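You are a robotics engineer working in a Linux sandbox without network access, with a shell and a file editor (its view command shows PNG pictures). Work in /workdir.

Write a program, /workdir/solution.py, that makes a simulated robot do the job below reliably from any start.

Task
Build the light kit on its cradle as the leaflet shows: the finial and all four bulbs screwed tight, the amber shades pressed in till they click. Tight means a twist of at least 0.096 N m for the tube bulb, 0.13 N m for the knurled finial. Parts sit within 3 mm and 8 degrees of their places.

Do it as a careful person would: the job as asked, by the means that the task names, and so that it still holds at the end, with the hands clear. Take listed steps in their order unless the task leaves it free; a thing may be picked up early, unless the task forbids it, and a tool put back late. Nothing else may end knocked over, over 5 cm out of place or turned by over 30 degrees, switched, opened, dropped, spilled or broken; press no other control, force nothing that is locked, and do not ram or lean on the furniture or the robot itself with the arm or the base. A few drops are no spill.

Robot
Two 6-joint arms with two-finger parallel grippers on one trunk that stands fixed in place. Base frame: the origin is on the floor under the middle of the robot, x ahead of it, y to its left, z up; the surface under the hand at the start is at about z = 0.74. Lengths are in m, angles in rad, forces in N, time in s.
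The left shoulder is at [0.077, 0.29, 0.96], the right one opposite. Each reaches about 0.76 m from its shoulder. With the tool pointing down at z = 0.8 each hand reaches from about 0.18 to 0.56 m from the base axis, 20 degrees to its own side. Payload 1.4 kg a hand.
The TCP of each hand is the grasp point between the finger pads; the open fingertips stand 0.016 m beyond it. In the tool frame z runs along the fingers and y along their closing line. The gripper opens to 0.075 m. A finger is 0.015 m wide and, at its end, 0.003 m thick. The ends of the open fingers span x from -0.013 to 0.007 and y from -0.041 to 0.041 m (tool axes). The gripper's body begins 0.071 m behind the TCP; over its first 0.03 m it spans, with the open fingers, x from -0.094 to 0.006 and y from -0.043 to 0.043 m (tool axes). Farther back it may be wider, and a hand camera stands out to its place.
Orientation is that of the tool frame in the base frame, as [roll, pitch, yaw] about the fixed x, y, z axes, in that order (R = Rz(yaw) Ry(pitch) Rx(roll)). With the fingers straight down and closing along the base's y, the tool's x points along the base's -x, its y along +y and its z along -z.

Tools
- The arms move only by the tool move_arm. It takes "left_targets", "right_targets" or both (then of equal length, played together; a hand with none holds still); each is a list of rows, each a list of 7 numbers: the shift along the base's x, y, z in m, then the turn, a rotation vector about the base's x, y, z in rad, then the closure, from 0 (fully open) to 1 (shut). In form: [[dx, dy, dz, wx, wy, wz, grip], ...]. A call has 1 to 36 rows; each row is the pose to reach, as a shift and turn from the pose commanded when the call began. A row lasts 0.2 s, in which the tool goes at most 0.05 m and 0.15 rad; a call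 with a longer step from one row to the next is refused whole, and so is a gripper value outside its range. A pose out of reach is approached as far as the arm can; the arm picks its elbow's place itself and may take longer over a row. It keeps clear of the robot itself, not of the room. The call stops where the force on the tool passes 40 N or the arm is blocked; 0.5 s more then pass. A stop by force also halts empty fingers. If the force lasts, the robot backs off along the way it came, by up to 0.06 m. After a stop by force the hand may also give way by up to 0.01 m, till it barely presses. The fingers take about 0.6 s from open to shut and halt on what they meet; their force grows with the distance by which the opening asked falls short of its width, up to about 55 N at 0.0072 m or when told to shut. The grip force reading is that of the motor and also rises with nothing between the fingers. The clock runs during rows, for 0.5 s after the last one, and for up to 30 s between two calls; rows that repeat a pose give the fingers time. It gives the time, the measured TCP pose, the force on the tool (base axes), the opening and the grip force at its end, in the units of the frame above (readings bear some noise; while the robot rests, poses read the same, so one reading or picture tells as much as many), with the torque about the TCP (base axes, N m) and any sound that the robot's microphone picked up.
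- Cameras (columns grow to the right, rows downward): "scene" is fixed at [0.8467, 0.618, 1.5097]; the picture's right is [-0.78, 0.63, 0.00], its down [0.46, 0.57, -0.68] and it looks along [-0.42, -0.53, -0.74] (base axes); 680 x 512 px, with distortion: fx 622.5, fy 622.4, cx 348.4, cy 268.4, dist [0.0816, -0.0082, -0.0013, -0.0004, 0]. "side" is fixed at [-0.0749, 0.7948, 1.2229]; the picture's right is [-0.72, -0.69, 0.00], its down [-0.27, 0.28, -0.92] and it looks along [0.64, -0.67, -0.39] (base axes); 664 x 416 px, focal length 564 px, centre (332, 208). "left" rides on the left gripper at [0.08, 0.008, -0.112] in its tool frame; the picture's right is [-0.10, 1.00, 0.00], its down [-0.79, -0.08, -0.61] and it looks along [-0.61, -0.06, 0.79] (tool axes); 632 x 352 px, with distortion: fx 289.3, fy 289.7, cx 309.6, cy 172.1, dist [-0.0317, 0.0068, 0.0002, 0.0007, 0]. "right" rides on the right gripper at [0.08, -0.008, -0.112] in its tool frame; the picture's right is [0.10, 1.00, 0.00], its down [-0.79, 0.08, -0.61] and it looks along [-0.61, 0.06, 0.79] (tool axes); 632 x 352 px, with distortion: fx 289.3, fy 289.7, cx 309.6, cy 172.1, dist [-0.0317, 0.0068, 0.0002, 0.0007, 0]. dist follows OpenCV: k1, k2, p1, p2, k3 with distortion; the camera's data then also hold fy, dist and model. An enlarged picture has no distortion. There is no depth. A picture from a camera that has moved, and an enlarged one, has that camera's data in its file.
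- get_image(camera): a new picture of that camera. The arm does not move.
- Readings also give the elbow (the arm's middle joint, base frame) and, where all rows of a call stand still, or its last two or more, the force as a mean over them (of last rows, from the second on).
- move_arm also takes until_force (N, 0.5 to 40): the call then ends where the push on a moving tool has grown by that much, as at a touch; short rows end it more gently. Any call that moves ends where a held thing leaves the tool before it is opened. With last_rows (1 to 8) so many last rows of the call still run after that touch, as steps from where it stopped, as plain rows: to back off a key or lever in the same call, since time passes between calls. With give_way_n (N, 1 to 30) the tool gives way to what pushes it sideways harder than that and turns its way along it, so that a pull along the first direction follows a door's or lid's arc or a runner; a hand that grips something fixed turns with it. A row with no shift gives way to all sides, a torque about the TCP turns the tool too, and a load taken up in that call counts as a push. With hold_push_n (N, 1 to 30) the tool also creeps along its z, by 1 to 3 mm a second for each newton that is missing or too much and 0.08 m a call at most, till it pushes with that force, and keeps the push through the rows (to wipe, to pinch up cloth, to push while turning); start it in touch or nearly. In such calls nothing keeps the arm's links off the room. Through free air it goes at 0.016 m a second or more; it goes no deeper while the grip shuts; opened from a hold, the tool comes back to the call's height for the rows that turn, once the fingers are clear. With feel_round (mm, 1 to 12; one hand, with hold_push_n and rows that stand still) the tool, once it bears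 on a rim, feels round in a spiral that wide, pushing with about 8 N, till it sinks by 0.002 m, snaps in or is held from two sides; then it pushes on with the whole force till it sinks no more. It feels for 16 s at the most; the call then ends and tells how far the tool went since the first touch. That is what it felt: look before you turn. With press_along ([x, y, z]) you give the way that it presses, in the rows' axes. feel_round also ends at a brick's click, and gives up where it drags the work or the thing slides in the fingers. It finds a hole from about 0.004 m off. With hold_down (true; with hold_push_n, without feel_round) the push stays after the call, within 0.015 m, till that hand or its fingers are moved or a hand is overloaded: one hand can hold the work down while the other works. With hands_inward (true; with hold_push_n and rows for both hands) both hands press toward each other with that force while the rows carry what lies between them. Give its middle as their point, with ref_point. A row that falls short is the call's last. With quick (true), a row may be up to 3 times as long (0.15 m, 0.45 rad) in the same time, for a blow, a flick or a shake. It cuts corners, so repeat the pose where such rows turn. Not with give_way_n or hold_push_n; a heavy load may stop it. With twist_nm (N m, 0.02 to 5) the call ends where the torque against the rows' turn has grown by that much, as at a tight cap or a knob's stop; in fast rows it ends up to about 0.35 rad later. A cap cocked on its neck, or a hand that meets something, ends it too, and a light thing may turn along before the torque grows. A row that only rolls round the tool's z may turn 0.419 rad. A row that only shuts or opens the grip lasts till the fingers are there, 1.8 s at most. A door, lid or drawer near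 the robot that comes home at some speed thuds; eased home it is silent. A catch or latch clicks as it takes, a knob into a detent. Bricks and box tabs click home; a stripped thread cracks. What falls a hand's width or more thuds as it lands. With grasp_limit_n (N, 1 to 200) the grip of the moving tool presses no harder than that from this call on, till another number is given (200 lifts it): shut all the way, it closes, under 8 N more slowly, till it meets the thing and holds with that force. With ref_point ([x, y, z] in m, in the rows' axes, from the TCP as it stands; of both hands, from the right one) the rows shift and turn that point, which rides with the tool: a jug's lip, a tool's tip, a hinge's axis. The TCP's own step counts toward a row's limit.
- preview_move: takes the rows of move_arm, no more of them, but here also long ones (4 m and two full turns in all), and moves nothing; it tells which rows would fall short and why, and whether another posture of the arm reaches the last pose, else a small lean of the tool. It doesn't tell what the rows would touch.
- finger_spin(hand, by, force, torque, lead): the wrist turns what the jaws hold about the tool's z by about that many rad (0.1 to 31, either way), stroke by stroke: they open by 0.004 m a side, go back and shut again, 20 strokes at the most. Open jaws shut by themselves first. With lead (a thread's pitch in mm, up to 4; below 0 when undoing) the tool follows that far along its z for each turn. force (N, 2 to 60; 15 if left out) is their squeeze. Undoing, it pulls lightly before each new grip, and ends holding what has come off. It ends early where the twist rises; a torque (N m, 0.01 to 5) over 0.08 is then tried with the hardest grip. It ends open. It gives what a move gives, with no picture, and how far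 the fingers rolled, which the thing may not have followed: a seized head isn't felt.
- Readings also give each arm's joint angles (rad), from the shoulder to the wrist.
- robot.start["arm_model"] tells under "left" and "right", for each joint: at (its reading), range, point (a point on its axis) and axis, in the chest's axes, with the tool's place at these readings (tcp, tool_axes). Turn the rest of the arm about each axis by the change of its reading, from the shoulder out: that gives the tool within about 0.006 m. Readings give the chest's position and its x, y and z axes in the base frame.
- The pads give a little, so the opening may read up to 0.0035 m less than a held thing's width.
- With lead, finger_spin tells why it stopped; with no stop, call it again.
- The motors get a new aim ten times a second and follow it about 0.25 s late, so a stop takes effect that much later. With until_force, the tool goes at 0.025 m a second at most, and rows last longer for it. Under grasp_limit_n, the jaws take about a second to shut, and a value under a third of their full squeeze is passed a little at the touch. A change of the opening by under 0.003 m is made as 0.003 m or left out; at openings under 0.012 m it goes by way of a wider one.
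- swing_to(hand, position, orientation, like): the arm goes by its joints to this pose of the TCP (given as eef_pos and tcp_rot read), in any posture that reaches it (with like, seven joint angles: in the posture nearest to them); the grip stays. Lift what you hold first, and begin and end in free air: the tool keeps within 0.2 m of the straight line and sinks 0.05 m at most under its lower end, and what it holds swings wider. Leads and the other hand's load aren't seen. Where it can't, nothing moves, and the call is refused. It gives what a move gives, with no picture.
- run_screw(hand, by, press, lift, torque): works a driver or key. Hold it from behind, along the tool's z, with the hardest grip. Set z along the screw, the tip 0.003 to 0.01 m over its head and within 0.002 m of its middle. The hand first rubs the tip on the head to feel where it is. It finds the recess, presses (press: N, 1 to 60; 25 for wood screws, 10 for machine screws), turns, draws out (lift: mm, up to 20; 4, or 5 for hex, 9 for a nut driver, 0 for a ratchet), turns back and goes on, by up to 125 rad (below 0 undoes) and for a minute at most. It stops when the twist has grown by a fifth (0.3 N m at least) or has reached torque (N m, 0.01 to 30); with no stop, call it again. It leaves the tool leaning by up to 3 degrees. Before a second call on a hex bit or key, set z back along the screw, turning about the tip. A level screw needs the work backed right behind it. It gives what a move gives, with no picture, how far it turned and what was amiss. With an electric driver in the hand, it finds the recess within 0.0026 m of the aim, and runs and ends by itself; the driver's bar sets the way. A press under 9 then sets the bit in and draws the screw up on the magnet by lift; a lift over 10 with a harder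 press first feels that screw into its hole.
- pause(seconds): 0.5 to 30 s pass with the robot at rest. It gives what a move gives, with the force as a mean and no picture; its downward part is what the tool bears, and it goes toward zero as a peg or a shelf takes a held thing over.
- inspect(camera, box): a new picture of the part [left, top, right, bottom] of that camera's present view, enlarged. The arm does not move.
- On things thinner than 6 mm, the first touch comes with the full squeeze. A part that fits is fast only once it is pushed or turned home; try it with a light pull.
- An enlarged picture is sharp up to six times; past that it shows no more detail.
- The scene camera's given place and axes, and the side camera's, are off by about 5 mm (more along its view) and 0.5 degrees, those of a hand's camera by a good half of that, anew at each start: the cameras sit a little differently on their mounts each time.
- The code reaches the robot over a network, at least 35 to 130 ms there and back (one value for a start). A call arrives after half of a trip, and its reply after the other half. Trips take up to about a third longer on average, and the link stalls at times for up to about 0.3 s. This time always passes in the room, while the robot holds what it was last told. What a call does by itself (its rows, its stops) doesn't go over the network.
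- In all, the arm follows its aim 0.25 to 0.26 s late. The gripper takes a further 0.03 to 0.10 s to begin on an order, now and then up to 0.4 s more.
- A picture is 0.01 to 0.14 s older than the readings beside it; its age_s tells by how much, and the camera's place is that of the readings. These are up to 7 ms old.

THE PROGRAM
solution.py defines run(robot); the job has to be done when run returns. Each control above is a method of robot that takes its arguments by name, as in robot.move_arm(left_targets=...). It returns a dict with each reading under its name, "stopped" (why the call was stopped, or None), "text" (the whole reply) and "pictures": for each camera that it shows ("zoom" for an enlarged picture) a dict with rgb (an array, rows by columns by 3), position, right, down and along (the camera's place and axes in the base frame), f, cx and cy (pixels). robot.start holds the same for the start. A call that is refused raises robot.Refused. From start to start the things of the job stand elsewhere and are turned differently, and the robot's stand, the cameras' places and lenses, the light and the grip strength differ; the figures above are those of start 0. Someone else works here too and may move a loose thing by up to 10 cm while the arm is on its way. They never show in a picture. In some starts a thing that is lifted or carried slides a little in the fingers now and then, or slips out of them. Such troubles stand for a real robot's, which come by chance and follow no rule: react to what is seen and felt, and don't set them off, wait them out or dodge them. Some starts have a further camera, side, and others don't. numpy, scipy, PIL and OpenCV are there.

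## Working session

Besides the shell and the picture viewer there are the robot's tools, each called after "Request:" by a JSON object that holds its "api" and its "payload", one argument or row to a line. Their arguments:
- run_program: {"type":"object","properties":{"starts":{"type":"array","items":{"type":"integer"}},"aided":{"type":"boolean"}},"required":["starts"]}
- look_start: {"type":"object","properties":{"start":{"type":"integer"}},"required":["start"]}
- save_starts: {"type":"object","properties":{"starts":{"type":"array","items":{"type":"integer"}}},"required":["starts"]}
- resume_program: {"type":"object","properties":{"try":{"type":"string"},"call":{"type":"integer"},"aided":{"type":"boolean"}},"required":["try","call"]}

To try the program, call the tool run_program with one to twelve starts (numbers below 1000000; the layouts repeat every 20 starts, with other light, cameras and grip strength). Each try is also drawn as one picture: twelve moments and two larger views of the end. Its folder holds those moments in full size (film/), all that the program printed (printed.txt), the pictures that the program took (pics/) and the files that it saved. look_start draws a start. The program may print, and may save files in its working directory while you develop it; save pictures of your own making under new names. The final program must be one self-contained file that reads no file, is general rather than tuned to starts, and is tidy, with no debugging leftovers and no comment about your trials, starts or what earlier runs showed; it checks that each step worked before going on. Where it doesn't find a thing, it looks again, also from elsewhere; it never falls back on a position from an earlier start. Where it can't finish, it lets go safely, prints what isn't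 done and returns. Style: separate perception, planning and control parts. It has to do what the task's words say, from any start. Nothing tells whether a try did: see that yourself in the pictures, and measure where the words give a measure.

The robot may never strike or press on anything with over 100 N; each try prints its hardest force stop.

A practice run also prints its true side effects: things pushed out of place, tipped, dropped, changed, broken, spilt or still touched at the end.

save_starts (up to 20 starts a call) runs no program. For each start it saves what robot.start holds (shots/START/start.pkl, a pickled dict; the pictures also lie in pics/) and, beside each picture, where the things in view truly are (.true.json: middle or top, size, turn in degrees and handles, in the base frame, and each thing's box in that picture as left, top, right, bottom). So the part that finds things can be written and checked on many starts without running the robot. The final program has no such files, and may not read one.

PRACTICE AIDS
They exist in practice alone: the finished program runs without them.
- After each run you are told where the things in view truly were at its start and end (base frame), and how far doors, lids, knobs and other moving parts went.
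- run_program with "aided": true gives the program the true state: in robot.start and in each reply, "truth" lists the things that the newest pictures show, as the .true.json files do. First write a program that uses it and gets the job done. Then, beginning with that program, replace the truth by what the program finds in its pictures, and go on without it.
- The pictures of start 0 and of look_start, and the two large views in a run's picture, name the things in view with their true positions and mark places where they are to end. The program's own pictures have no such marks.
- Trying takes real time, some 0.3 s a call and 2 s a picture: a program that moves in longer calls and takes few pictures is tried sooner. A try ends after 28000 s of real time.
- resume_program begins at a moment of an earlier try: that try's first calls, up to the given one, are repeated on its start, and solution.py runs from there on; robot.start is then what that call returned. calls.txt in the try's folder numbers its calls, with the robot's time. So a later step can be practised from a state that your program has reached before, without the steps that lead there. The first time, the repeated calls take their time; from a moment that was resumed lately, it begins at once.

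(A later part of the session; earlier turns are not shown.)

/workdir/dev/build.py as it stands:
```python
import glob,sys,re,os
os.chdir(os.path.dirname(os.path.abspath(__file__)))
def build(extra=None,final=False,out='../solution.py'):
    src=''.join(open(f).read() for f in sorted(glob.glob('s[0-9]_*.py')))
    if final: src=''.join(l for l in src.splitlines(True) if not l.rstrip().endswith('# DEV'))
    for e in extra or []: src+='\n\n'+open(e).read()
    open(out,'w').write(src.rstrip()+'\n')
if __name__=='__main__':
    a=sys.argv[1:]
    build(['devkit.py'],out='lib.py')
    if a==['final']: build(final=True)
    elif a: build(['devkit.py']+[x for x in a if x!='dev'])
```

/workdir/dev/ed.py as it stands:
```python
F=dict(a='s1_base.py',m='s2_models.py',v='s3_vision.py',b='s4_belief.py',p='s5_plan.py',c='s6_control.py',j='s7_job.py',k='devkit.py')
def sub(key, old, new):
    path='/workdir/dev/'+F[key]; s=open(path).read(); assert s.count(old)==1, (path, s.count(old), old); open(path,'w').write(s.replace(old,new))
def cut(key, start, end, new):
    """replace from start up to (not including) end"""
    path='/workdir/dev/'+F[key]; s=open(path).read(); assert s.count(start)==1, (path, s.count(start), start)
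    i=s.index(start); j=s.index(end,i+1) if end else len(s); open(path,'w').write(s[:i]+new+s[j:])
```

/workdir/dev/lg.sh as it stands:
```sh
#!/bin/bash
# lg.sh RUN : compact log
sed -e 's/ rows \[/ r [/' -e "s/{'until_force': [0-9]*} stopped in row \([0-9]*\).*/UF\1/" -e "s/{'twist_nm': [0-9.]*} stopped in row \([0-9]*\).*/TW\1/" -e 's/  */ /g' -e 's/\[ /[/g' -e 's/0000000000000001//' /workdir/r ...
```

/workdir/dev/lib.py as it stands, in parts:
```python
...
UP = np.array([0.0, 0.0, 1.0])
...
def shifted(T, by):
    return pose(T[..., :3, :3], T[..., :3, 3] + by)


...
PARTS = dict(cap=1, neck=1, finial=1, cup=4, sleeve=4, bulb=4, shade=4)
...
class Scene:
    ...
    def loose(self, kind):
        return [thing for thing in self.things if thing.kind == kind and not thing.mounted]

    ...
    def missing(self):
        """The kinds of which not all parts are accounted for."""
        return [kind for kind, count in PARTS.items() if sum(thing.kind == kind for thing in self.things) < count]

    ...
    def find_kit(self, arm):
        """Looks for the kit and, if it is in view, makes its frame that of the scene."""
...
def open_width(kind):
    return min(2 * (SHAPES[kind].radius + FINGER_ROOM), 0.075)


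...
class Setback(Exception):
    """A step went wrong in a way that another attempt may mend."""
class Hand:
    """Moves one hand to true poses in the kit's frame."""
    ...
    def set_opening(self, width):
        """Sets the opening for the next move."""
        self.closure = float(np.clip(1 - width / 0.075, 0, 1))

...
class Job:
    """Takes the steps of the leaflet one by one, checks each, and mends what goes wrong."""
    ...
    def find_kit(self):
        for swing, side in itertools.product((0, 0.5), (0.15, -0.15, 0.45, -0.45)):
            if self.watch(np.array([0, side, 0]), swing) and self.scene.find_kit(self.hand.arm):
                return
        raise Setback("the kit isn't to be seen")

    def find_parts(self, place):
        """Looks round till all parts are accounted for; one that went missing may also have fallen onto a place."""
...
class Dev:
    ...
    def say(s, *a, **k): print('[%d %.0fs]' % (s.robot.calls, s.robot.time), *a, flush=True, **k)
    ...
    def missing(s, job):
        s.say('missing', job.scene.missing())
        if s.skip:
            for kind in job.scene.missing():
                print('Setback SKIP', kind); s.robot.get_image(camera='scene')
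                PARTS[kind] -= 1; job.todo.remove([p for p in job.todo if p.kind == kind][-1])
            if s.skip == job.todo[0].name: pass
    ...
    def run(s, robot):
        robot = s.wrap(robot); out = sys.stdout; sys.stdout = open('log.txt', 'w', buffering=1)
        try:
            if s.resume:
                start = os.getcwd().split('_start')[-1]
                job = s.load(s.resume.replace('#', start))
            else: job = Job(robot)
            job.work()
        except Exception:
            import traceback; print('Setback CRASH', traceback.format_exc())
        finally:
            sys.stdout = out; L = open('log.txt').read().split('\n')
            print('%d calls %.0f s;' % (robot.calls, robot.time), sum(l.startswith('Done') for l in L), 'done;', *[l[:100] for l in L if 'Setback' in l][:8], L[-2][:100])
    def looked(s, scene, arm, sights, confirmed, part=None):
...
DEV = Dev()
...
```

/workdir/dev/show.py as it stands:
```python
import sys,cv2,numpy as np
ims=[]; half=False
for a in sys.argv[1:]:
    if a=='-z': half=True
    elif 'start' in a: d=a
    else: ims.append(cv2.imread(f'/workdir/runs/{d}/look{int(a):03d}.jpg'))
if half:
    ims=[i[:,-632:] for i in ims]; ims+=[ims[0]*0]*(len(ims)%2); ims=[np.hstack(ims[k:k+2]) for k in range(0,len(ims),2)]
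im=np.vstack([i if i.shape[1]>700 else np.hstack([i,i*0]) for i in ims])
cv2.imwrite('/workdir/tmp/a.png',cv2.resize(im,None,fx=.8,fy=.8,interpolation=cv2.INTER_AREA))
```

```bash
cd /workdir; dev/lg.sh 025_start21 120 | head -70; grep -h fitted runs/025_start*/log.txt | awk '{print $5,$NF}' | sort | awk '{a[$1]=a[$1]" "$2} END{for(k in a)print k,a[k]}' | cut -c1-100
```

```text
[3 5s] kit 0.3790332331563799 0.34807787647098215 [0.52 0.15 0.75] [0. 0. 3.]
[24 19s] mount [-4.91 -0.57 4.74 -3.22 3.98 -1.3 ]
[26 21s] rivals 2 2 0.52
[27 21s] rival cap [-140. -1. 0.] [0. 0. 1.] 0.59 0.54
[27 21s] rival bulb [-159. 4. 3.] [0. 0. 1.] 0.23 0.31
[27 21s] fitted #7 cap [-140.1 -0.6 0. ] tilt [-0. 0.] sup 0.83
[27 21s] rivals 1 1 0.46
[28 21s] rival sleeve [-110. 135. 0.] [0. 0. 1.] 0.53 0.61
[28 21s] fitted #8 sleeve [-110.2 135.4 -0. ] tilt [-0. -0.] sup 1.00
[28 21s] rivals 1 1 0.46
[29 21s] rival sleeve [-110. 193. 0.] [0. 0. 1.] 0.56 0.66
[29 21s] fitted #9 sleeve [-110.2 193.3 -0. ] tilt [-0. -0.] sup 1.00
[29 21s] rivals 1 1 0.46
[30 21s] rival cup [70. -180. 0.] [0. 0. 1.] 0.50 0.41
[30 21s] fitted #10 cup [70.4 -180.3 -0.2] tilt [0. 0.] sup 0.83
[30 21s] rivals 1 1 0.36
[31 21s] rival finial [-140. -69. 0.] [0. 0. 1.] 0.36 0.36
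[31 21s] fitted #11 finial [-140. -68.4 0. ] tilt [0. 0.] sup 0.69
[31 21s] rivals 1 0 0.35
[31 21s] rivals 1 1 0.33
[32 21s] rival shade [-25. 175. 0.] [0. 0. 1.] 0.26 0.32
[32 21s] fitted #12 shade [-25.6 174.8 -0.3] tilt [0. -0.] sup 0.86
[32 21s] rivals 1 1 0.24
[33 21s] rival neck [-140. 68. 0.] [0. 0. 1.] 0.28 0.21
[33 21s] fitted #13 neck [-140.1 67.8 0. ] tilt [-0. -0.] sup 0.68
[33 21s] rivals 3 2 0.20
[34 21s] rival bulb [-109. -252. 3.] [0. 0. 1.] 0.38 0.26
[34 21s] rival sleeve [-74. -326. 0.] [0. 0. 1.] 0.10 0.06
[34 21s] fitted #14 bulb [-109.6 -251.7 3. ] tilt [-0. 0.] sup 0.71
[34 21s] rivals 2 0 0.20
[34 21s] rivals 1 1 0.20
[35 21s] rival bulb [-110. -189. 3.] [0. 0. 1.] 0.31 0.25
[35 21s] fitted #15 bulb [-109.6 -188.7 3. ] tilt [-0. -0.] sup 0.78
[35 21s] rivals 1 0 0.20
[35 21s] rivals 1 0 0.20
[35 21s] rivals 1 0 0.20
[35 21s] rivals 2 0 0.20
[35 21s] rivals 1 0 0.20
[37 29s] rivals 1 1 0.48
[38 29s] rival sleeve [-110. 252. 0.] [0. 0. 1.] 0.53 0.59
[38 29s] fitted #17 sleeve [-110.2 251.8 -0. ] tilt [-0. -0.] sup 1.00
[38 29s] rivals 1 1 0.45
[39 29s] rival sleeve [-111. 310. 0.] [0. 0. 1.] 0.54 0.62
[39 29s] fitted #18 sleeve [-110.2 309.6 -0. ] tilt [-0. -0.] sup 1.00
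[39 29s] rivals 1 1 0.30
[40 29s] rival shade [-26. 269. 0.] [0. 0. 1.] 0.30 0.43
[40 29s] fitted #19 shade [-25.7 269.6 -0.3] tilt [0. 0.] sup 0.91
[40 29s] rivals 1 0 0.14
[42 35s] rivals 1 1 0.52
[43 35s] rival bulb [-110. -126. 3.] [0. 0. 1.] 0.54 0.52
[43 35s] fitted #21 bulb [-109.9 -125.2 3.1] tilt [0. -0.] sup 0.93
[43 35s] rivals 1 1 0.42
[44 35s] rival cup [-20. -270. 0.] [0. 0. 1.] 0.55 0.33
[44 35s] fitted #22 cup [-19.8 -270.2 -0. ] tilt [-0. 0.] sup 0.82
[44 35s] rivals 1 1 0.41
[45 35s] rival cup [70. -270. 0.] [0. 0. 1.] 0.53 0.43
[45 35s] fitted #23 cup [70.3 -270.1 -0.2] tilt [-0. -0.] sup 0.81
[45 35s] rivals 1 1 0.24
[46 35s] rival cup [-19. -180. 0.] [0. 0. 1.] 0.54 0.38
[46 35s] fitted #24 cup [-19.9 -180.1 -0.1] tilt [-0. 0.] sup 0.80
[46 35s] rivals 1 1 0.22
[47 35s] rival bulb [-110. -314. 3.] [0. 0. 1.] 0.35 0.27
[47 35s] fitted #25 bulb [-109.8 -314.3 3. ] tilt [0. 0.] sup 0.78
[49 41s] rivals 1 1 0.19
[50 41s] rival shade [69. 175. 0.] [0. 0. 1.] 0.26 0.33
[50 41s] fitted #27 shade [69.3 174.7 -0.3] tilt [0. -0.] sup 0.74
[50 41s] rivals 1 0 0.19
[52 44s] rivals 1 1 0.19
[53 44s] rival shade [69. 270. 0.] [0. 0. 1.] 0.23 0.30
[53 44s] fitted #29 shade [69.2 269.8 -0.2] tilt [0. 0.] sup 0.81
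finial  0.69 0.69 0.70 0.71 0.72 0.73
cap  0.81 0.83 0.84 0.85 0.85 0.86
bulb  0.71 0.72 0.76 0.76 0.77 0.77 0.78 0.78 0.78 0.79 0.80 0.81 0.82 0.83 0.84 0.85 0.85 0.86 0.87
cup  0.79 0.80 0.80 0.80 0.80 0.80 0.81 0.81 0.81 0.82 0.82 0.82 0.82 0.82 0.82 0.83 0.83 0.83 0.84 
neck  0.68 0.68 0.71 0.73 0.84 0.87
sleeve  0.99 0.99 0.99 0.99 0.99 0.99 0.99 0.99 1.00 1.00 1.00 1.00 1.00 1.00 1.00 1.00 1.00 1.00 1.
shade  0.74 0.75 0.77 0.79 0.79 0.80 0.80 0.81 0.81 0.81 0.82 0.83 0.84 0.85 0.86 0.87 0.88 0.88 0.8
```

```bash
cd /workdir/dev; cat > cfg_drop.py <<'EOF'
START=int(os.getcwd().split('_start')[-1]); RNG=np.random.default_rng(START)
KINDS=globals().get('KINDS',list(PARTS)); pending=list(KINDS); DEV.dropping=None
def let_go(hand,poses):
    hand.set_opening(open_width(hand.part.kind)); DEV.say('DROP',hand.part.kind,(hand.part.foot*1000).round()); _follow(hand,poses); raise Setback('injected')
def lifted(job):
    hand=job.hand
    if hand.part.kind in pending:
        pending.remove(hand.part.kind)
        if RNG.random()<.4: let_go(hand,[shifted(hand.pose,UP*.01)]*2)
        DEV.dropping=int(RNG.integers(3,8))
DEV.lifted=lifted
_follow=Hand.follow
def follow(hand,poses,*a,**k):
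    if DEV.dropping and hand.part and len(poses)>4:
        n=min(DEV.dropping,len(poses)-3); DEV.dropping=None; _follow(hand,poses[:n]); let_go(hand,poses[n:n+2])
    return _follow(hand,poses,*a,**k)
Hand.follow=follow
_work=Job.work
def work(self):
    if not self.scene.things:
        self.find_kit(); self.find_parts(self.todo[0]); side=('near left','near right','far left')[START%3]
        self.todo=[p for p in self.todo if p.kind in KINDS and (p.name==p.kind or p.name.startswith(side))]
        for kind in PARTS:
            ps=self.scene.loose(kind)
            for i in RNG.permutation(len(ps))[1:]: ps[i].mounted=True
    self.ATTEMPTS=4; failed=[]
    while self.todo:
        _work(self)
        if self.todo:
            p=self.todo.pop(0); failed.append(p.name); self.setbacks=0; self.scene.lost=[]; self.robot.get_image(camera='scene'); DEV.say('GIVE UP',p.name)
            if p.kind in self.scene.missing(): PARTS[p.kind]-=1
            if p.kind in ('cap','neck'): self.todo=[q for q in self.todo if q.kind not in ('neck','finial')]
            if p.kind=='cup': self.todo=[q for q in self.todo if q.kind not in ('sleeve','shade')]
    print('failed',failed)
Job.work=work
if START%6: Job.screw_down=Job.press_home=lambda s,p:None
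EOF
python3 - <<'EOF'
from ed import *
sub('k',"*[l[:100] for l in L if 'Setback' in l][:8]","*[l[8:70] + ';' for l in L if 'Setback' in l and 'injected' not in l][:8]")
EOF
python3 build.py dev cfg_drop.py
```

```text
(no output)
```

Request:
{"api": "run_program", "payload": {
  "starts": [30,31,32,33]
}}

```text
start 30: the program ran to its end; ended at 749 s after 558 calls; force stops 0; side effects: none; picture: runs/026_start30/film.png
truly, at the start (base frame, m): shade cup middle [0.593, -0.02, 0.755], turned -90.0 degrees; socket sleeve middle [0.413, 0.47, 0.766], turned -90.0 degrees; shade cup middle [0.593, -0.11, 0.755], turned -90.0 degrees; socket sleeve middle [0.413, 0.412, 0.766], turned -90.0 degrees; shade cup middle [0.503, -0.02, 0.755], turned -90.0 degrees; socket sleeve middle [0.413, 0.354, 0.766], turned -90.0 degrees; shade cup middle [0.503, -0.11, 0.755], turned -90.0 degrees; socket sleeve middle [0.413, 0.296, 0.766], turned -90.0 degrees; center cap middle [0.383, 0.16, 0.756], turned -90.0 degrees; finial neck middle [0.383, 0.228, 0.76], turned -90.0 degrees; tube bulb middle [0.413, 0.035, 0.79], turned 90.0 degrees; amber shade middle [0.593, 0.43, 0.799], turned 90.0 degrees; tube bulb middle [0.413, -0.028, 0.79], turned 90.0 degrees; amber shade middle [0.593, 0.335, 0.799], turned 90.0 degrees; tube bulb middle [0.413, -0.091, 0.79], turned 90.0 degrees; amber shade middle [0.498, 0.43, 0.799], turned 90.0 degrees
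truly, at the end (base frame, m): shade cup middle [0.45, 0.236, 0.801], turned -65.0 degrees; socket sleeve middle [0.413, 0.47, 0.766], turned -90.0 degrees; shade cup middle [0.593, -0.11, 0.755], turned -90.0 degrees; socket sleeve middle [0.413, 0.412, 0.766], turned -90.0 degrees; shade cup middle [0.503, -0.02, 0.755], turned -90.0 degrees; socket sleeve middle [0.476, 0.256, 0.762], turned -91.0 degrees; shade cup middle [0.503, -0.11, 0.755], turned -90.0 degrees; socket sleeve middle [0.413, 0.296, 0.766], turned -90.0 degrees; center cap middle [0.523, 0.16, 0.808], turned -86.0 degrees; finial neck middle [0.523, 0.16, 0.826], turned -111.0 degrees; tube bulb middle [0.45, 0.235, 0.856], turned -123.0 degrees; amber shade middle [0.593, 0.43, 0.799], turned 90.0 degrees; tube bulb middle [0.413, -0.028, 0.79], turned 90.0 degrees; amber shade middle [0.544, 0.241, 0.797], turned 56.0 degrees; tube bulb middle [0.413, -0.091, 0.79], turned 90.0 degrees; amber shade middle [0.498, 0.43, 0.799], turned 90.0 degrees
558 calls 749 s; 5 done;  no sleeve is within reach;  no sleeve is within reach;  no sleeve is within reach;  no shade is within reach;  no shade is within reach;  no shade is within reach; failed ['near left sleeve', 'near left shade']

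start 31: the program ran to its end; ended at 526 s after 451 calls; force stops 0; side effects: lk bulb broken; picture: runs/026_start31/film.png
truly, at the start (base frame, m): shade cup middle [0.593, -0.02, 0.755], turned -90.0 degrees; socket sleeve middle [0.413, 0.47, 0.766], turned -90.0 degrees; shade cup middle [0.593, -0.11, 0.755], turned -90.0 degrees; socket sleeve middle [0.413, 0.412, 0.766], turned -90.0 degrees; shade cup middle [0.503, -0.02, 0.755], turned -90.0 degrees; socket sleeve middle [0.413, 0.354, 0.766], turned -90.0 degrees; shade cup middle [0.503, -0.11, 0.755], turned -90.0 degrees; socket sleeve middle [0.413, 0.296, 0.766], turned -90.0 degrees; center cap middle [0.383, 0.16, 0.756], turned -90.0 degrees; finial neck middle [0.383, 0.228, 0.76], turned -90.0 degrees; tube bulb middle [0.413, 0.035, 0.79], turned 90.0 degrees; amber shade middle [0.593, 0.43, 0.799], turned 90.0 degrees; tube bulb middle [0.413, -0.028, 0.79], turned 90.0 degrees; amber shade middle [0.593, 0.335, 0.799], turned 90.0 degrees; tube bulb middle [0.413, -0.091, 0.79], turned 90.0 degrees; amber shade middle [0.498, 0.43, 0.799], turned 90.0 degrees
truly, at the end (base frame, m): shade cup middle [0.594, -0.019, 0.755], turned -90.0 degrees; socket sleeve middle [0.426, 0.442, 0.762], turned -24.0 degrees; shade cup middle [0.449, 0.087, 0.801], turned -27.0 degrees; socket sleeve middle [0.412, 0.412, 0.766], turned -90.0 degrees; shade cup middle [0.503, -0.02, 0.755], turned -90.0 degrees; socket sleeve middle [0.413, 0.354, 0.766], turned -90.0 degrees; shade cup middle [0.503, -0.11, 0.755], turned -90.0 degrees; socket sleeve middle [0.413, 0.296, 0.766], turned -90.0 degrees; center cap middle [0.522, 0.16, 0.808], turned -83.0 degrees;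 finial neck middle [0.522, 0.16, 0.826], turned -3.0 degrees; tube bulb middle [0.413, 0.036, 0.79], turned 87.0 degrees; amber shade middle [0.593, 0.43, 0.799], turned 90.0 degrees; tube bulb middle [-8.341, 2.638, -59.981], turned -21.0 degrees; amber shade middle [0.593, 0.335, 0.799], turned 90.0 degrees; tube bulb middle [0.413, -0.091, 0.79], turned 90.0 degrees; amber shade middle [0.498, 0.434, 0.799], turned 92.0 degrees
451 calls 526 s; 4 done;  the neck left the fingers;  the sleeve isn't where it should be;  the sleeve isn't where it should be;  the sleeve isn't where it should be;  the bulb isn't where it should be;  the bulb isn't where it should be;  the bulb isn't where it should be;  no shade is within reach; failed ['near right sleeve', 'near right bulb', 'near right shade']

start 32: the program ran to its end; ended at 335 s after 269 calls; force stops 0; side effects: none; picture: runs/026_start32/film.png
truly, at the start (base frame, m): shade cup middle [0.593, -0.02, 0.755], turned -90.0 degrees; socket sleeve middle [0.413, 0.47, 0.766], turned -90.0 degrees; shade cup middle [0.593, -0.11, 0.755], turned -90.0 degrees; socket sleeve middle [0.413, 0.412, 0.766], turned -90.0 degrees; shade cup middle [0.503, -0.02, 0.755], turned -90.0 degrees; socket sleeve middle [0.413, 0.354, 0.766], turned -90.0 degrees; shade cup middle [0.503, -0.11, 0.755], turned -90.0 degrees; socket sleeve middle [0.413, 0.296, 0.766], turned -90.0 degrees; center cap middle [0.383, 0.16, 0.756], turned -90.0 degrees; finial neck middle [0.383, 0.228, 0.76], turned -90.0 degrees; tube bulb middle [0.413, 0.035, 0.79], turned 90.0 degrees; amber shade middle [0.593, 0.43, 0.799], turned 90.0 degrees; tube bulb middle [0.413, -0.028, 0.79], turned 90.0 degrees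; amber shade middle [0.593, 0.335, 0.799], turned 90.0 degrees; tube bulb middle [0.413, -0.091, 0.79], turned 90.0 degrees; amber shade middle [0.498, 0.43, 0.799], turned 90.0 degrees
truly, at the end (base frame, m): shade cup middle [0.593, -0.02, 0.755], turned -90.0 degrees; socket sleeve middle [0.397, 0.47, 0.77], turned -102.0 degrees; shade cup middle [0.593, -0.11, 0.755], turned -90.0 degrees; socket sleeve middle [0.403, 0.406, 0.77], turned -75.0 degrees; shade cup middle [0.503, -0.02, 0.755], turned -90.0 degrees; socket sleeve middle [0.598, 0.234, 0.815], turned -107.0 degrees; shade cup middle [0.598, 0.235, 0.801], turned -45.0 degrees; socket sleeve middle [0.413, 0.296, 0.766], turned -90.0 degrees; center cap middle [0.371, 0.15, 0.756], turned -122.0 degrees; finial neck middle [0.383, 0.228, 0.76], turned -90.0 degrees; tube bulb middle [0.413, 0.035, 0.79], turned 90.0 degrees; amber shade middle [0.593, 0.43, 0.799], turned 90.0 degrees; tube bulb middle [0.413, -0.028, 0.79], turned 90.0 degrees; amber shade middle [0.593, 0.335, 0.799], turned 90.0 degrees; tube bulb middle [0.598, 0.235, 0.863], turned 63.0 degrees; amber shade middle [0.526, 0.452, 0.779], turned 171.0 degrees
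269 calls 335 s; 3 done;  no cap is within reach;  no cap is within reach;  no cap is within reach;  no shade is within reach;  no shade is within reach;  no shade is within reach; failed ['cap', 'far left shade']

start 33: the program ran to its end; ended at 334 s after 299 calls; force stops 0; side effects: none; picture: runs/026_start33/film.png
truly, at the start (base frame, m): shade cup middle [0.593, -0.02, 0.755], turned -90.0 degrees; socket sleeve middle [0.413, 0.47, 0.766], turned -90.0 degrees; shade cup middle [0.593, -0.11, 0.755], turned -90.0 degrees; socket sleeve middle [0.413, 0.412, 0.766], turned -90.0 degrees; shade cup middle [0.503, -0.02, 0.755], turned -90.0 degrees; socket sleeve middle [0.413, 0.354, 0.766], turned -90.0 degrees; shade cup middle [0.503, -0.11, 0.755], turned -90.0 degrees; socket sleeve middle [0.413, 0.296, 0.766], turned -90.0 degrees; center cap middle [0.383, 0.16, 0.756], turned -90.0 degrees; finial neck middle [0.383, 0.228, 0.76], turned -90.0 degrees; tube bulb middle [0.413, 0.035, 0.79], turned 90.0 degrees; amber shade middle [0.593, 0.43, 0.799], turned 90.0 degrees; tube bulb middle [0.413, -0.028, 0.79], turned 90.0 degrees; amber shade middle [0.593, 0.335, 0.799], turned 90.0 degrees; tube bulb middle [0.413, -0.091, 0.79], turned 90.0 degrees; amber shade middle [0.498, 0.43, 0.799], turned 90.0 degrees
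truly, at the end (base frame, m): shade cup middle [0.402, 0.12, 0.763], turned -93.0 degrees; socket sleeve middle [0.413, 0.47, 0.766], turned -90.0 degrees; shade cup middle [0.593, -0.11, 0.755], turned -90.0 degrees; socket sleeve middle [0.413, 0.412, 0.766], turned -90.0 degrees; shade cup middle [0.508, -0.014, 0.755], turned -86.0 degrees; socket sleeve middle [0.413, 0.354, 0.766], turned -90.0 degrees; shade cup middle [0.505, -0.111, 0.755], turned -90.0 degrees; socket sleeve middle [0.413, 0.296, 0.766], turned -90.0 degrees; center cap middle [0.44, 0.157, 0.756], turned -68.0 degrees; finial neck middle [0.383, 0.228, 0.76], turned -90.0 degrees; tube bulb middle [0.413, 0.035, 0.79], turned 90.0 degrees; amber shade middle [0.593, 0.43, 0.799], turned 90.0 degrees; tube bulb middle [0.413, -0.028, 0.79], turned 93.0 degrees; amber shade middle [0.593, 0.335, 0.799], turned 90.0 degrees; tube bulb middle [0.464, -0.084, 0.765], turned 9.0 degrees; amber shade middle [0.498, 0.43, 0.799], turned 90.0 degrees
299 calls 334 s; 0 done;  no cap is within reach;  no cap is within reach;  no cap is within reach;  the right hand doesn't get to its place;  the right hand doesn't get to its place;  the right hand doesn't get to its place;  the right hand doesn't get to its place;  no bulb is within reach; failed ['cap', 'near left cup', 'near left bulb']
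```

```bash
cd /workdir; for s in 30 31; do echo == $s; dev/lg.sh 026_start$s 150 | sed -n '/missing/,$p' | grep -v -e rival -e ' r \[' -e ' line ' -e stroke -e ' look ' -e ' over ' -e ' down ' -e 'missing \[\]' -e ' seen ' -e ' held ' -e mount| cut -c1-140; done
```

```text
== 30
[51 44s] PLAN cap left [-140. 0.] c0.10 h5 l15 b14 -25/15 -20/15 [-125. 90.]
[61 56s] DROP cap [-144. 1. 34.]
Setback: injected
[67 61s] fitted #32 cap [-144. 0.9 0.1] tilt [-0. -0.] sup 0.91
[67 61s] PLAN cap left [-144. 1.] c0.10 h5 l15 b14 -25/15 -20/15 [-125. 90.]
[91 84s] unsettled [-1.04 0.8 0.32 0.56 4.84 2.18] [-0.84 -2.28 5.13 -1.31 -6.15 -4.39]
Done: cap
[99 91s] PLAN neck left [-140. 68.] c0.18 h13 l20 b8 -10/20 -20/20 [-115. 80.]
[109 103s] DROP neck [-143. 69. 36.]
Setback: injected
[115 108s] fitted #42 neck [-139.8 67.7 -0.1] tilt [-0. 0.] sup 0.95
[115 108s] PLAN neck left [-140. 68.] c0.19 h13 l20 b8 -5/20 -20/20 [-115. 80.]
Done: neck
[138 133s] PLAN finial left [-140. -68.] c0.74 h9 l25 b11 -35/25 -20/25 [-110. 80.]
[151 147s] DROP finial [-116. -56. 82.]
Setback: injected
[157 152s] fitted #53 finial [-115.1 -54.8 0. ] tilt [0. 0.] sup 0.76
[157 152s] PLAN finial left [-115. -55.] c0.75 h9 l25 b11 -30/25 -20/25 [-110. 75.]
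[188 191s] PLAN finial left [-0. -0.] c0.59 h9 l20 b11 -20/20 -20/20 [-120. 90.]
Done: finial
[296 388s] PLAN near left cup left [70. -180.] c2.17 h8 l35 b13 -25/35 -10/35 [-90. 75.]
[305 402s] DROP cup [64. -178. 26.]
Setback: injected
[311 407s] fitted #75 cup [63.5 -177.6 -0.1] tilt [-0. 0.] sup 0.78
[311 407s] PLAN board[-158. -51. 0.][0. 0. 1.] right [63. -178.] c0.61 h8 l35 b13 40/35 40/35 [-30. 55.]
[358 457s] PLAN near left cup left [-158. -51.] c0.10 h8 l15 b11 -35/15 -10/15 [-115. 105.]
Done: near left cup
[383 487s] PLAN near left sleeve left [-110. 194.] c0.22 h24 l20 b10 -10/20 -10/20 [-115. 100.]
[396 501s] DROP sleeve [-92. 133. 97.]
Setback: injected
[403 506s] fitted #95 sleeve [5.6 105.3 13.4] tilt [-0.99 0.11 -0.01] sup 0.92
Setback: no sleeve is within reach
[408 513s] fitted #97 sleeve [5.5 105.4 13.8] tilt [-0.99 0.11 -0.01] sup 0.94
Setback: no sleeve is within reach
[413 518s] fitted #99 sleeve [5.6 105.4 14. ] tilt [-0.99 0.11 -0.01] sup 0.97
Setback: no sleeve is within reach
Not done: near left sleeve, near left bulb, near left shade
[418 527s] GIVE UP near left sleeve
[418 527s] PLAN near left bulb left [-110. -125.] c0.39 h46 l5 b0 -35/5 -10/5 [-120. 110.]
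[428 542s] DROP bulb [-112. -124. 37.]
Setback: injected
[434 547s] fitted #103 bulb [-109.3 -126.6 3. ] tilt [0. -0.] sup 0.81
[434 547s] PLAN near left bulb left [-109. -127.] c0.39 h46 l5 b0 -35/5 -10/5 [-120. 110.]
[465 591s] PLAN near left bulb left [-74. 74.] c0.37 h46 l0 b0 -10/0 -10/-0 [-125. 110.]
Done: near left bulb
[524 700s] PLAN near left shade left [70. 175.] c0.31 h78 l25 b0 5/25 -10/25 [-90. 70.]
[537 717s] DROP shade [-2. 130. 162.]
Setback: injected
[543 722s] fitted #121 shade [-5.5 115.9 22.9] tilt [0.72 -0.67 0.19] sup 0.60
Setback: no shade is within reach
[548 731s] fitted #123 shade [-8.3 115.8 28.2] tilt [0.76 -0.65 0.05] sup 0.52
Setback: no shade is within reach
[553 739s] fitted #125 shade [-8.7 115.7 28.6] tilt [0.76 -0.65 0.05] sup 0.51
Setback: no shade is within reach
Not done: near left shade
[558 749s] GIVE UP near left shade
failed ['near left sleeve', 'near left shade']
== 31
[49 37s] PLAN cap left [-140. -0.] c0.30 h5 l15 b14 -25/15 -15/15 [-105. 75.]
[59 51s] DROP cap [-144. 2. 35.]
Setback: injected
[65 56s] fitted #31 cap [-143.3 0.7 -0. ] tilt [0. -0.] sup 0.87
[65 56s] PLAN cap left [-143. 1.] c0.29 h5 l15 b14 -25/15 -15/15 [-110. 75.]
Done: cap
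[94 83s] PLAN neck left [-140. 68.] c0.18 h13 l20 b8 -10/20 -15/20 [-105. 70.]
[105 96s] DROP neck [-142. 67. 36.]
Setback: injected
[111 101s] audit pin [-140.47 67.54 -0. ] sup 0.00 score 0.07
[112 101s] fitted #41 neck [-139.1 67.6 -0. ] tilt [-0. 0.] sup 0.97
[112 101s] PLAN neck left [-139. 68.] c0.19 h13 l20 b8 -5/20 -15/20 [-105. 70.]
Setback: the neck left the fingers
[131 121s] fitted #46 neck [-107.7 54. 8.8] tilt [-0.93 0.37 0. ] sup 0.94
[131 121s] PLAN neck left [-108. 54.][-0.93 0.37 0. ] c2.46 h13 l-45 b12 -22/45 90/-45 [80. 100.]
Done: neck
[162 155s] PLAN finial left [-140. -68.] c0.78 h9 l25 b11 -35/25 -15/25 [-105. 70.]
[175 172s] DROP finial [-92. -46. 116.]
Setback: injected
[181 177s] fitted #57 finial [-93.1 -46.5 -0. ] tilt [0. -0.] sup 0.71
[181 177s] PLAN finial left [-93. -46.] c0.97 h9 l30 b11 -55/30 -15/30 [-105. 70.]
Done: finial
[214 218s] PLAN near right cup right [70. -270.] c0.40 h8 l25 b12 20/25 45/25 [0. 95.]
[247 252s] DROP cup [24. -208. 70.]
Setback: injected
[253 257s] fitted #71 cup [21.3 -212.9 6.9] tilt [0.2 -0.14 0.97] sup 0.73
[253 257s] PLAN near right cup right [21. -213.][0.2 -0.14 0.97] c1.45 h8 l30 b13 -10/17 45/30 [0. 90.]
[266 271s] unsettled [-1.04 -0.33 -2.2 -0.26 4.36 4.38] [-0.09 2.93 3.88 4.16 -8.55 1.78]
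Done: near right cup
[284 288s] PLAN near right sleeve left [-110. 310.] c0.20 h24 l20 b10 40/20 -30/20 [-135. 80.]
[297 306s] DROP sleeve [-103. 261. 75.]
Setback: injected
[303 311s] fitted #82 sleeve [-87. 296.3 13.6] tilt [-0.41 -0.91 -0. ] sup 0.94
[303 311s] PLAN near right sleeve left [-87. 296.][-0.41 -0.91 -0. ] c4.86 h24 l-45 b14 66/45 95/-45 [95. 95.]
[308 320s] JUMP sleeve 0.13>0.08 [-2. -5. 0. 0. 0. 0.]
[309 320s] unseen #84 sleeve [-91.3 292.1 13. ] tilt [-0.39 -0.92 0.01] sup nan
Setback: the sleeve isn't where it should be
[314 326s] fitted #86 sleeve [-89.5 296.9 13.2] tilt [-0.4 -0.92 -0. ] sup 1.00
[314 326s] PLAN near right sleeve left [-89. 297.][-0.4 -0.92 -0. ] c4.67 h24 l-45 b14 66/45 95/-45 [95. 95.]
[319 334s] JUMP sleeve 0.13>0.08 [-1. -6. 0. 0. 0. 0.]
[320 334s] unseen #88 sleeve [-90.6 291.1 13.2] tilt [-0.4 -0.91 -0. ] sup nan
Setback: the sleeve isn't where it should be
[325 340s] fitted #90 sleeve [-89.5 296.9 13.2] tilt [-0.41 -0.91 -0. ] sup 1.00
[325 340s] PLAN near right sleeve left [-90. 297.][-0.41 -0.91 -0. ] c4.56 h24 l-45 b14 66/45 95/-45 [95. 95.]
[330 349s] JUMP sleeve 0.12>0.08 [-2. -5. 0. 0. 0. 0.]
[331 349s] unseen #92 sleeve [-91.4 291.8 13. ] tilt [-0.41 -0.91 -0. ] sup nan
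Setback: the sleeve isn't where it should be
Not done: near right sleeve, near right bulb, near right shade
[336 356s] GIVE UP near right sleeve
[336 356s] PLAN near right bulb left [-110. -188.] c0.49 h46 l15 b0 -45/15 -30/15 [-140. 80.]
[345 370s] DROP bulb [-113. -185. 35.]
Setback: injected
[351 375s] audit holder [-110.22 -187.88 0.02] sup 0.10 score 0.15
[352 375s] fitted #96 bulb [-124. -178.2 3.1] tilt [0. 0.] sup 0.45
[352 375s] PLAN near right bulb left [-124. -178.] c0.49 h46 l15 b0 -45/15 -30/15 [-140. 80.]
[363 391s] JUMP bulb 0.14>0.08 [0. 0. 3. 0. 0. 0.]
[393 422s] unseen #104 bulb [-74.2 -74.2 76.2] tilt [0. 0.] sup 0.06
Setback: the bulb isn't where it should be
[398 429s] fitted #106 bulb [-113.5 -144.2 76.2] tilt [0.13 0.04 -0.99] sup 0.49
[398 429s] PLAN board[-163. -21. 16.][0.5 0.9 0. ] left [-114. -144.][0.13 0.04 -0.99] c4.37 h35 l-130 b5 -96/47 -120/-40 [-180. -180.]
[400 450s] JUMP bulb 0.18>0.12 [-6. 0. 0. 0. 0. 0.]
[404 454s] JUMP bulb 0.13>0.07 [1. 5. 0. 0. 0. 0.]
[405 454s] unseen #108 bulb [-117.5 -139.6 76.3] tilt [0.12 0.05 -0.99] sup nan
Setback: the bulb isn't where it should be
[410 461s] fitted #110 bulb [-77.8 -187.5 6.2] tilt [-0.48 0.82 0.31] sup 0.48
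[410 461s] PLAN board[-110. -188. 3.][0. 0. 1.] left [-78. -187.][-0.48 0.82 0.31] c3.80 h58 l-50 b3 -60/22 -150/-50 [-165. -150.]
[413 469s] unseen #111 bulb [-77.6 -187.7 5.9] tilt [-0.47 0.83 0.32] sup nan
Setback: the bulb isn't where it should be
Not done: near right bulb, near right shade
[418 477s] GIVE UP near right bulb
[418 477s] PLAN near right shade left [-25. 175.] c0.29 h78 l25 b0 5/25 -30/25 [-95. 35.]
[430 491s] DROP shade [-46. 71. 127.]
Setback: injected
[436 496s] fitted #116 shade [-76.7 206.5 29.1] tilt [0.99 0.17 -0.01] sup 0.68
Setback: no shade is within reach
[441 506s] fitted #118 shade [-76.4 206.5 28.2] tilt [0.99 0.17 -0. ] sup 0.67
Setback: no shade is within reach
[446 515s] fitted #120 shade [-76.4 206.4 28.3] tilt [0.99 0.17 -0. ] sup 0.65
Setback: no shade is within reach
Not done: near right shade
[451 526s] GIVE UP near right shade
failed ['near right sleeve', 'near right bulb', 'near right shade']
```

```bash
cd /workdir; for s in 32 33; do echo == $s; dev/lg.sh 026_start$s 150 | sed -n '/missing/,$p' | grep -v -e rival -e ' r \[' -e ' line ' -e stroke -e ' look ' -e ' over ' -e ' down ' -e 'missing \[\]' -e ' seen ' -e ' held ' -e mount -e injected -e 'Not done'| cut -c1-140; done; cd dev; python3 show.py -z 026_start30 95 121 026_start31 84 96 104 116
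```

```text
== 32
[53 46s] PLAN cap left [-140. -0.] c0.10 h5 l15 b14 -25/15 -20/15 [-130. 90.]
[55 50s] JUMP cap 0.47>0.39 [-2. 1. 0. 0. 0. 0.]
[66 60s] DROP cap [-58. -1. 117.]
[74 68s] fitted #35 cap [-152. -9.7 14.3] tilt [0. -0. -1.] sup 0.86
Setback: no cap is within reach
[79 74s] fitted #37 cap [-152. -9.7 14.3] tilt [0. -0. -1.] sup 0.86
Setback: no cap is within reach
[84 81s] fitted #39 cap [-152. -9.7 14.2] tilt [0. -0. -1.] sup 0.86
Setback: no cap is within reach
[89 90s] GIVE UP cap
[89 90s] PLAN far left cup left [-20. -270.] c1.35 h8 l40 b13 -85/40 20/40 [15. 60.]
[102 104s] unsettled [-0.43 0.55 -1.45 4.57 0.44 -2.26] [2.11 -0.17 4.57 3.2 -14.89 4.09]
[107 110s] DROP cup [15. -152. 105.]
[113 116s] fitted #44 cup [15.9 -151.5 7.5] tilt [0.23 0.16 0.96] sup 0.64
[113 116s] PLAN far left cup left [16. -151.][0.23 0.16 0.96] c1.71 h8 l35 b13 13/20 20/35 [15. 60.]
[126 130s] JUMP cup 0.37>0.32 [0. 0. 2. 0. 0. 0.]
Done: far left cup
[142 144s] PLAN far left sleeve left [-110. 194.] c0.41 h24 l30 b11 10/30 -5/30 [-65. 50.]
[152 156s] DROP sleeve [-113. 194. 36.]
[158 161s] audit peg [-110.34 193.8 -0. ] sup 0.00 score 0.11
[159 161s] fitted #54 sleeve [-109. 193.2 0. ] tilt [-0. -0.] sup 0.95
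[159 161s] PLAN far left sleeve left [-109. 193.] c0.41 h24 l30 b11 10/30 -5/30 [-65. 50.]
Done: far left sleeve
[183 186s] PLAN far left bulb left [-110. -251.] c1.23 h46 l30 b0 -50/30 -5/30 [-60. 45.]
[197 203s] DROP bulb [-75. -187. 110.]
[203 208s] fitted #65 bulb [-72.3 -182.4 2.8] tilt [-0. 0.] sup 0.71
[203 208s] PLAN far left bulb left [-72. -182.] c1.32 h46 l30 b0 -10/30 -5/30 [-60. 45.]
[205 215s] JUMP bulb 0.35>0.29 [-3. -1. 0. 0. 0. 0.]
Done: far left bulb
[234 246s] PLAN far left shade left [-26. 270.] c0.73 h78 l40 b0 15/40 -5/40 [-50. 35.]
[248 262s] DROP shade [5. 202. 150.]
[254 267s] fitted #76 shade [-5.2 241.9 29.5] tilt [0.16 0.99 -0.01] sup 0.60
Setback: no shade is within reach
[259 289s] fitted #78 shade [-4.4 241.9 28.3] tilt [0.15 0.99 0. ] sup 0.80
Setback: no shade is within reach
[264 311s] fitted #80 shade [-4.4 241.8 28.1] tilt [0.15 0.99 0. ] sup 0.82
Setback: no shade is within reach
[269 335s] GIVE UP far left shade
failed ['cap', 'far left shade']
== 33
[49 38s] PLAN cap left [-140. -0.] c0.23 h5 l15 b14 -25/15 -15/15 [-110. 80.]
[51 44s] JUMP cap 0.46>0.38 [-2. 1. 0. 0. 0. 0.]
[62 54s] DROP cap [-56. -0. 118.]
[68 59s] fitted #32 cap [-84.9 -13.3 14. ] tilt [0. -0. -1.] sup 0.80
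Setback: no cap is within reach
[73 66s] fitted #34 cap [-84.9 -13.2 14. ] tilt [0. -0. -1.] sup 0.78
Setback: no cap is within reach
[78 73s] fitted #36 cap [-84.9 -13.3 13.9] tilt [0. -0. -1.] sup 0.77
Setback: no cap is within reach
[83 82s] GIVE UP cap
[83 82s] PLAN near left cup left [70. -180.] c2.25 h8 l35 b13 -25/35 -10/35 [-90. 75.]
[92 96s] DROP cup [65. -177. 27.]
[98 101s] fitted #40 cup [63.7 -177.9 -0.1] tilt [-0. 0.] sup 0.80
[98 101s] PLAN board[-113. -6. 0.][0. 0. 1.] right [64. -178.] c0.88 h8 l40 b13 40/40 15/40 [-5. 45.]
[138 145s] unsettled [-0.91 -2.3 -3.27 -5.67 5.57 0.12] [-10.45 -12.7 -17.29 -52.36 54.08 13.49]
[145 150s] unsettled [-0.82 -2.96 -2.43 -7.88 1.63 0.54] [-6.98 -10.91 -27.86 -32.43 43.76 -4.25]
Setback: the right hand doesn't get to its place
[148 154s] JUMP cup 0.24>0.13 [3. 2.64 -0.36 135.21 -159.83 5.97]
[161 164s] JUMP cup 0.41>0.34 [-2. -3. 0. 0. 0. 0.]
[162 164s] PLAN board[-128. -6. 0.][0. 0. 1.] right [63. -181.] c0.71 h8 l35 b13 40/35 45/35 [0. 55.]
[183 186s] unsettled [-1.26 -1.95 -1.89 -5.04 7.58 2.74] [-8.34 -7.27 -16.26 -33.95 40.26 9.62]
[189 190s] unsettled [-3.13 -5.96 -4.76 -18.44 11.98 -3.89] [-10.95 -14.88 -26.08 -54.41 53.07 0.85]
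Setback: the right hand doesn't get to its place
[192 195s] JUMP cup 0.33>0.29 [1.45 1.22 -0.1 67.79 -79.81 -1.27]
[203 202s] PLAN board[-128. -6. 0.][0. 0. 1.] right [61. -182.] c0.67 h8 l35 b13 40/35 45/35 [0. 55.]
[227 226s] unsettled [0.63 -2.52 -1.29 -4.6 3.64 -3.88] [-5.98 -11.47 -15.39 -41.51 42.8 -8.39]
[234 231s] JUMP cup 0.20>0.12 [0.28 0.28 6.31 24.71 -24.66 0.11]
[238 233s] JUMP cup 0.25>0.21 [2.36 2.41 -4.45 123.53 -123.25 3.35]
[245 240s] unsettled [2.81 3.41 0.45 -6.32 19.64 -0.42] [4.7 -0.5 -7.95 -110.6 200.29 -10.83]
Setback: the right hand doesn't get to its place
[248 243s] JUMP cup 0.27>0.22 [2.62 2.46 -1.23 118.14 -128.42 3.58]
[250 245s] unsettled [94.33 -71.22 -95.87 -174.9 208.87 -36.74] [94.52 -70.07 -97.03 -182.95 206.12 -33.78]
Setback: the right hand doesn't get to its place
[262 268s] GIVE UP near left cup
[262 268s] PLAN near left bulb left [-110. -251.] c0.70 h46 l25 b0 -50/25 -10/25 [-115. 95.]
[265 274s] JUMP bulb 0.41>0.28 [-2. -1. 0. 0. 0. 0.]
[278 287s] DROP bulb [-107. -198. 114.]
[284 292s] fitted #72 bulb [-52.5 -279.7 13.5] tilt [-0.19 0.98 0.08] sup 0.59
Setback: no bulb is within reach
[289 305s] fitted #74 bulb [-52.9 -280.7 13.5] tilt [-0.18 0.98 0.06] sup 0.68
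Setback: no bulb is within reach
[294 318s] fitted #76 bulb [-52.6 -280.3 12.8] tilt [-0.19 0.98 0.09] sup 0.70
Setback: no bulb is within reach
[299 334s] GIVE UP near left bulb
failed ['cap', 'near left cup', 'near left bulb']
```

View /workdir/tmp/a.png

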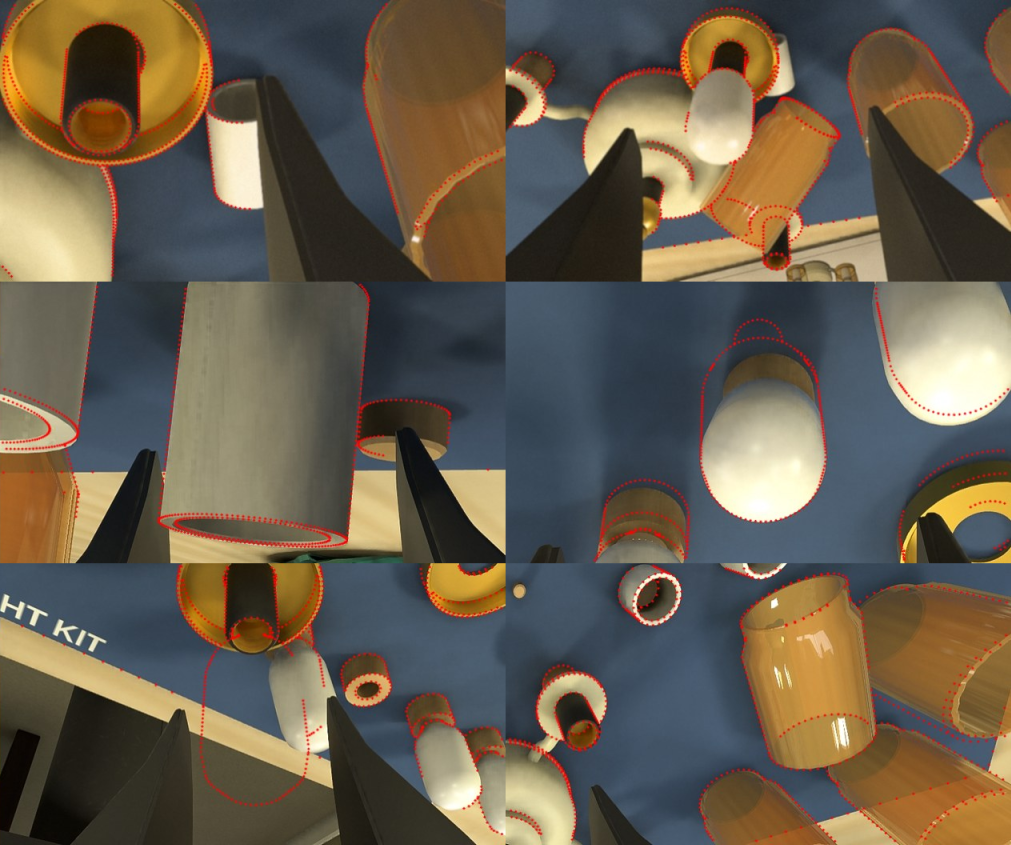

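```bash
cd /workdir; dev/lg.sh 026_start31 130 | sed -n '/DROP bulb/,/GIVE UP near right bulb/p' | grep -e rival -e fitted -e seen -e held -e over | head -40; dev/lg.sh 026_start31 170 | grep -B4 'neck left the'; cd dev; python3 show.py -z 026_start31 97 98 99 101 106 110
```

```text
[351 375s] rivals 1 1 0.32
[352 375s] rival bulb [-123. -182. 3.] [-0.02 0.05 1. ] 0.29 0.31
[352 375s] fitted #96 bulb [-124. -178.2 3.1] tilt [0. 0.] sup 0.45
[355 381s] seen #97 bulb [-124.3 -176.9 3. ] tilt [0. 0.1] sup 0.44
[359 386s] seen #98 bulb [-124.3 -177.5 3.1] tilt [0. 0.1] sup 0.23
[364 391s] held #99 bulb [-126.7 -174.2 37.3] tilt [0.7 -0.6] sup 0.20
[372 401s] over #101 bulb [-74.1 -73.9 87.3] tilt [0.2 -0.1] sup 0.03
[384 410s] over #103 bulb [-75. -75.9 86.8] tilt [0.1 -0.1] sup 0.02
[393 422s] unseen #104 bulb [-74.2 -74.2 76.2] tilt [0. 0.] sup 0.06
[397 429s] rivals 2 1 0.14
[397 429s] rivals 1 1 0.11
[398 429s] rival bulb [-114. -145. 76.] [0.13 0.05 -0.99] 0.23 0.34
[398 429s] fitted #106 bulb [-113.5 -144.2 76.2] tilt [0.13 0.04 -0.99] sup 0.49
[401 450s] seen #107 bulb [-118.5 -144.6 76.3] tilt [0.12 0.05 -0.99] sup 0.40
[405 454s] unseen #108 bulb [-117.5 -139.6 76.3] tilt [0.12 0.05 -0.99] sup nan
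[409 461s] rivals 5 3 0.31
[409 461s] rivals 5 4 0.29
[409 461s] rivals 5 5 0.23
[410 461s] rival bulb [-79. -188. 7.] [-0.45 0.84 0.3 ] 0.24 0.36
[410 461s] rival bulb [-34. -145. 19.] [-0.96 -0.28 -0.05] 0.22 0.14
[410 461s] rival bulb [-105. -157. 75.] [0.05 0.21 -0.98] 0.19 0.25
[410 461s] rival bulb [-98. -190. 7.] [0.29 0.91 0.31] 0.16 0.31
[410 461s] rival bulb [-63. -108. 19.] [-0.47 -0.88 -0.05] 0.14 0.31
[410 461s] fitted #110 bulb [-77.8 -187.5 6.2] tilt [-0.48 0.82 0.31] sup 0.48
[413 469s] unseen #111 bulb [-77.6 -187.7 5.9] tilt [-0.47 0.83 0.32] sup nan
[118 109s] seen #43 neck [-138.7 67.2 0.2] tilt [-0. 0.] sup 1.00
[118 109s] line [1.79 -0.64 1.79 3.37 -0.23 2.06]
[125 115s] held #44 neck [-139.1 66.8 37.6] tilt [0.4 -0.2] sup 0.95
[126 117s] l 9 r [-96.27 48.18 130.67] F [-1.1 1.1 0.2] T [-0.03 -0.04 -0.03] w 0.0 g 0 stopped in row 5 (left hand): the held thing left the tool; the commanded pose is 
Setback: the neck left the fingers
```

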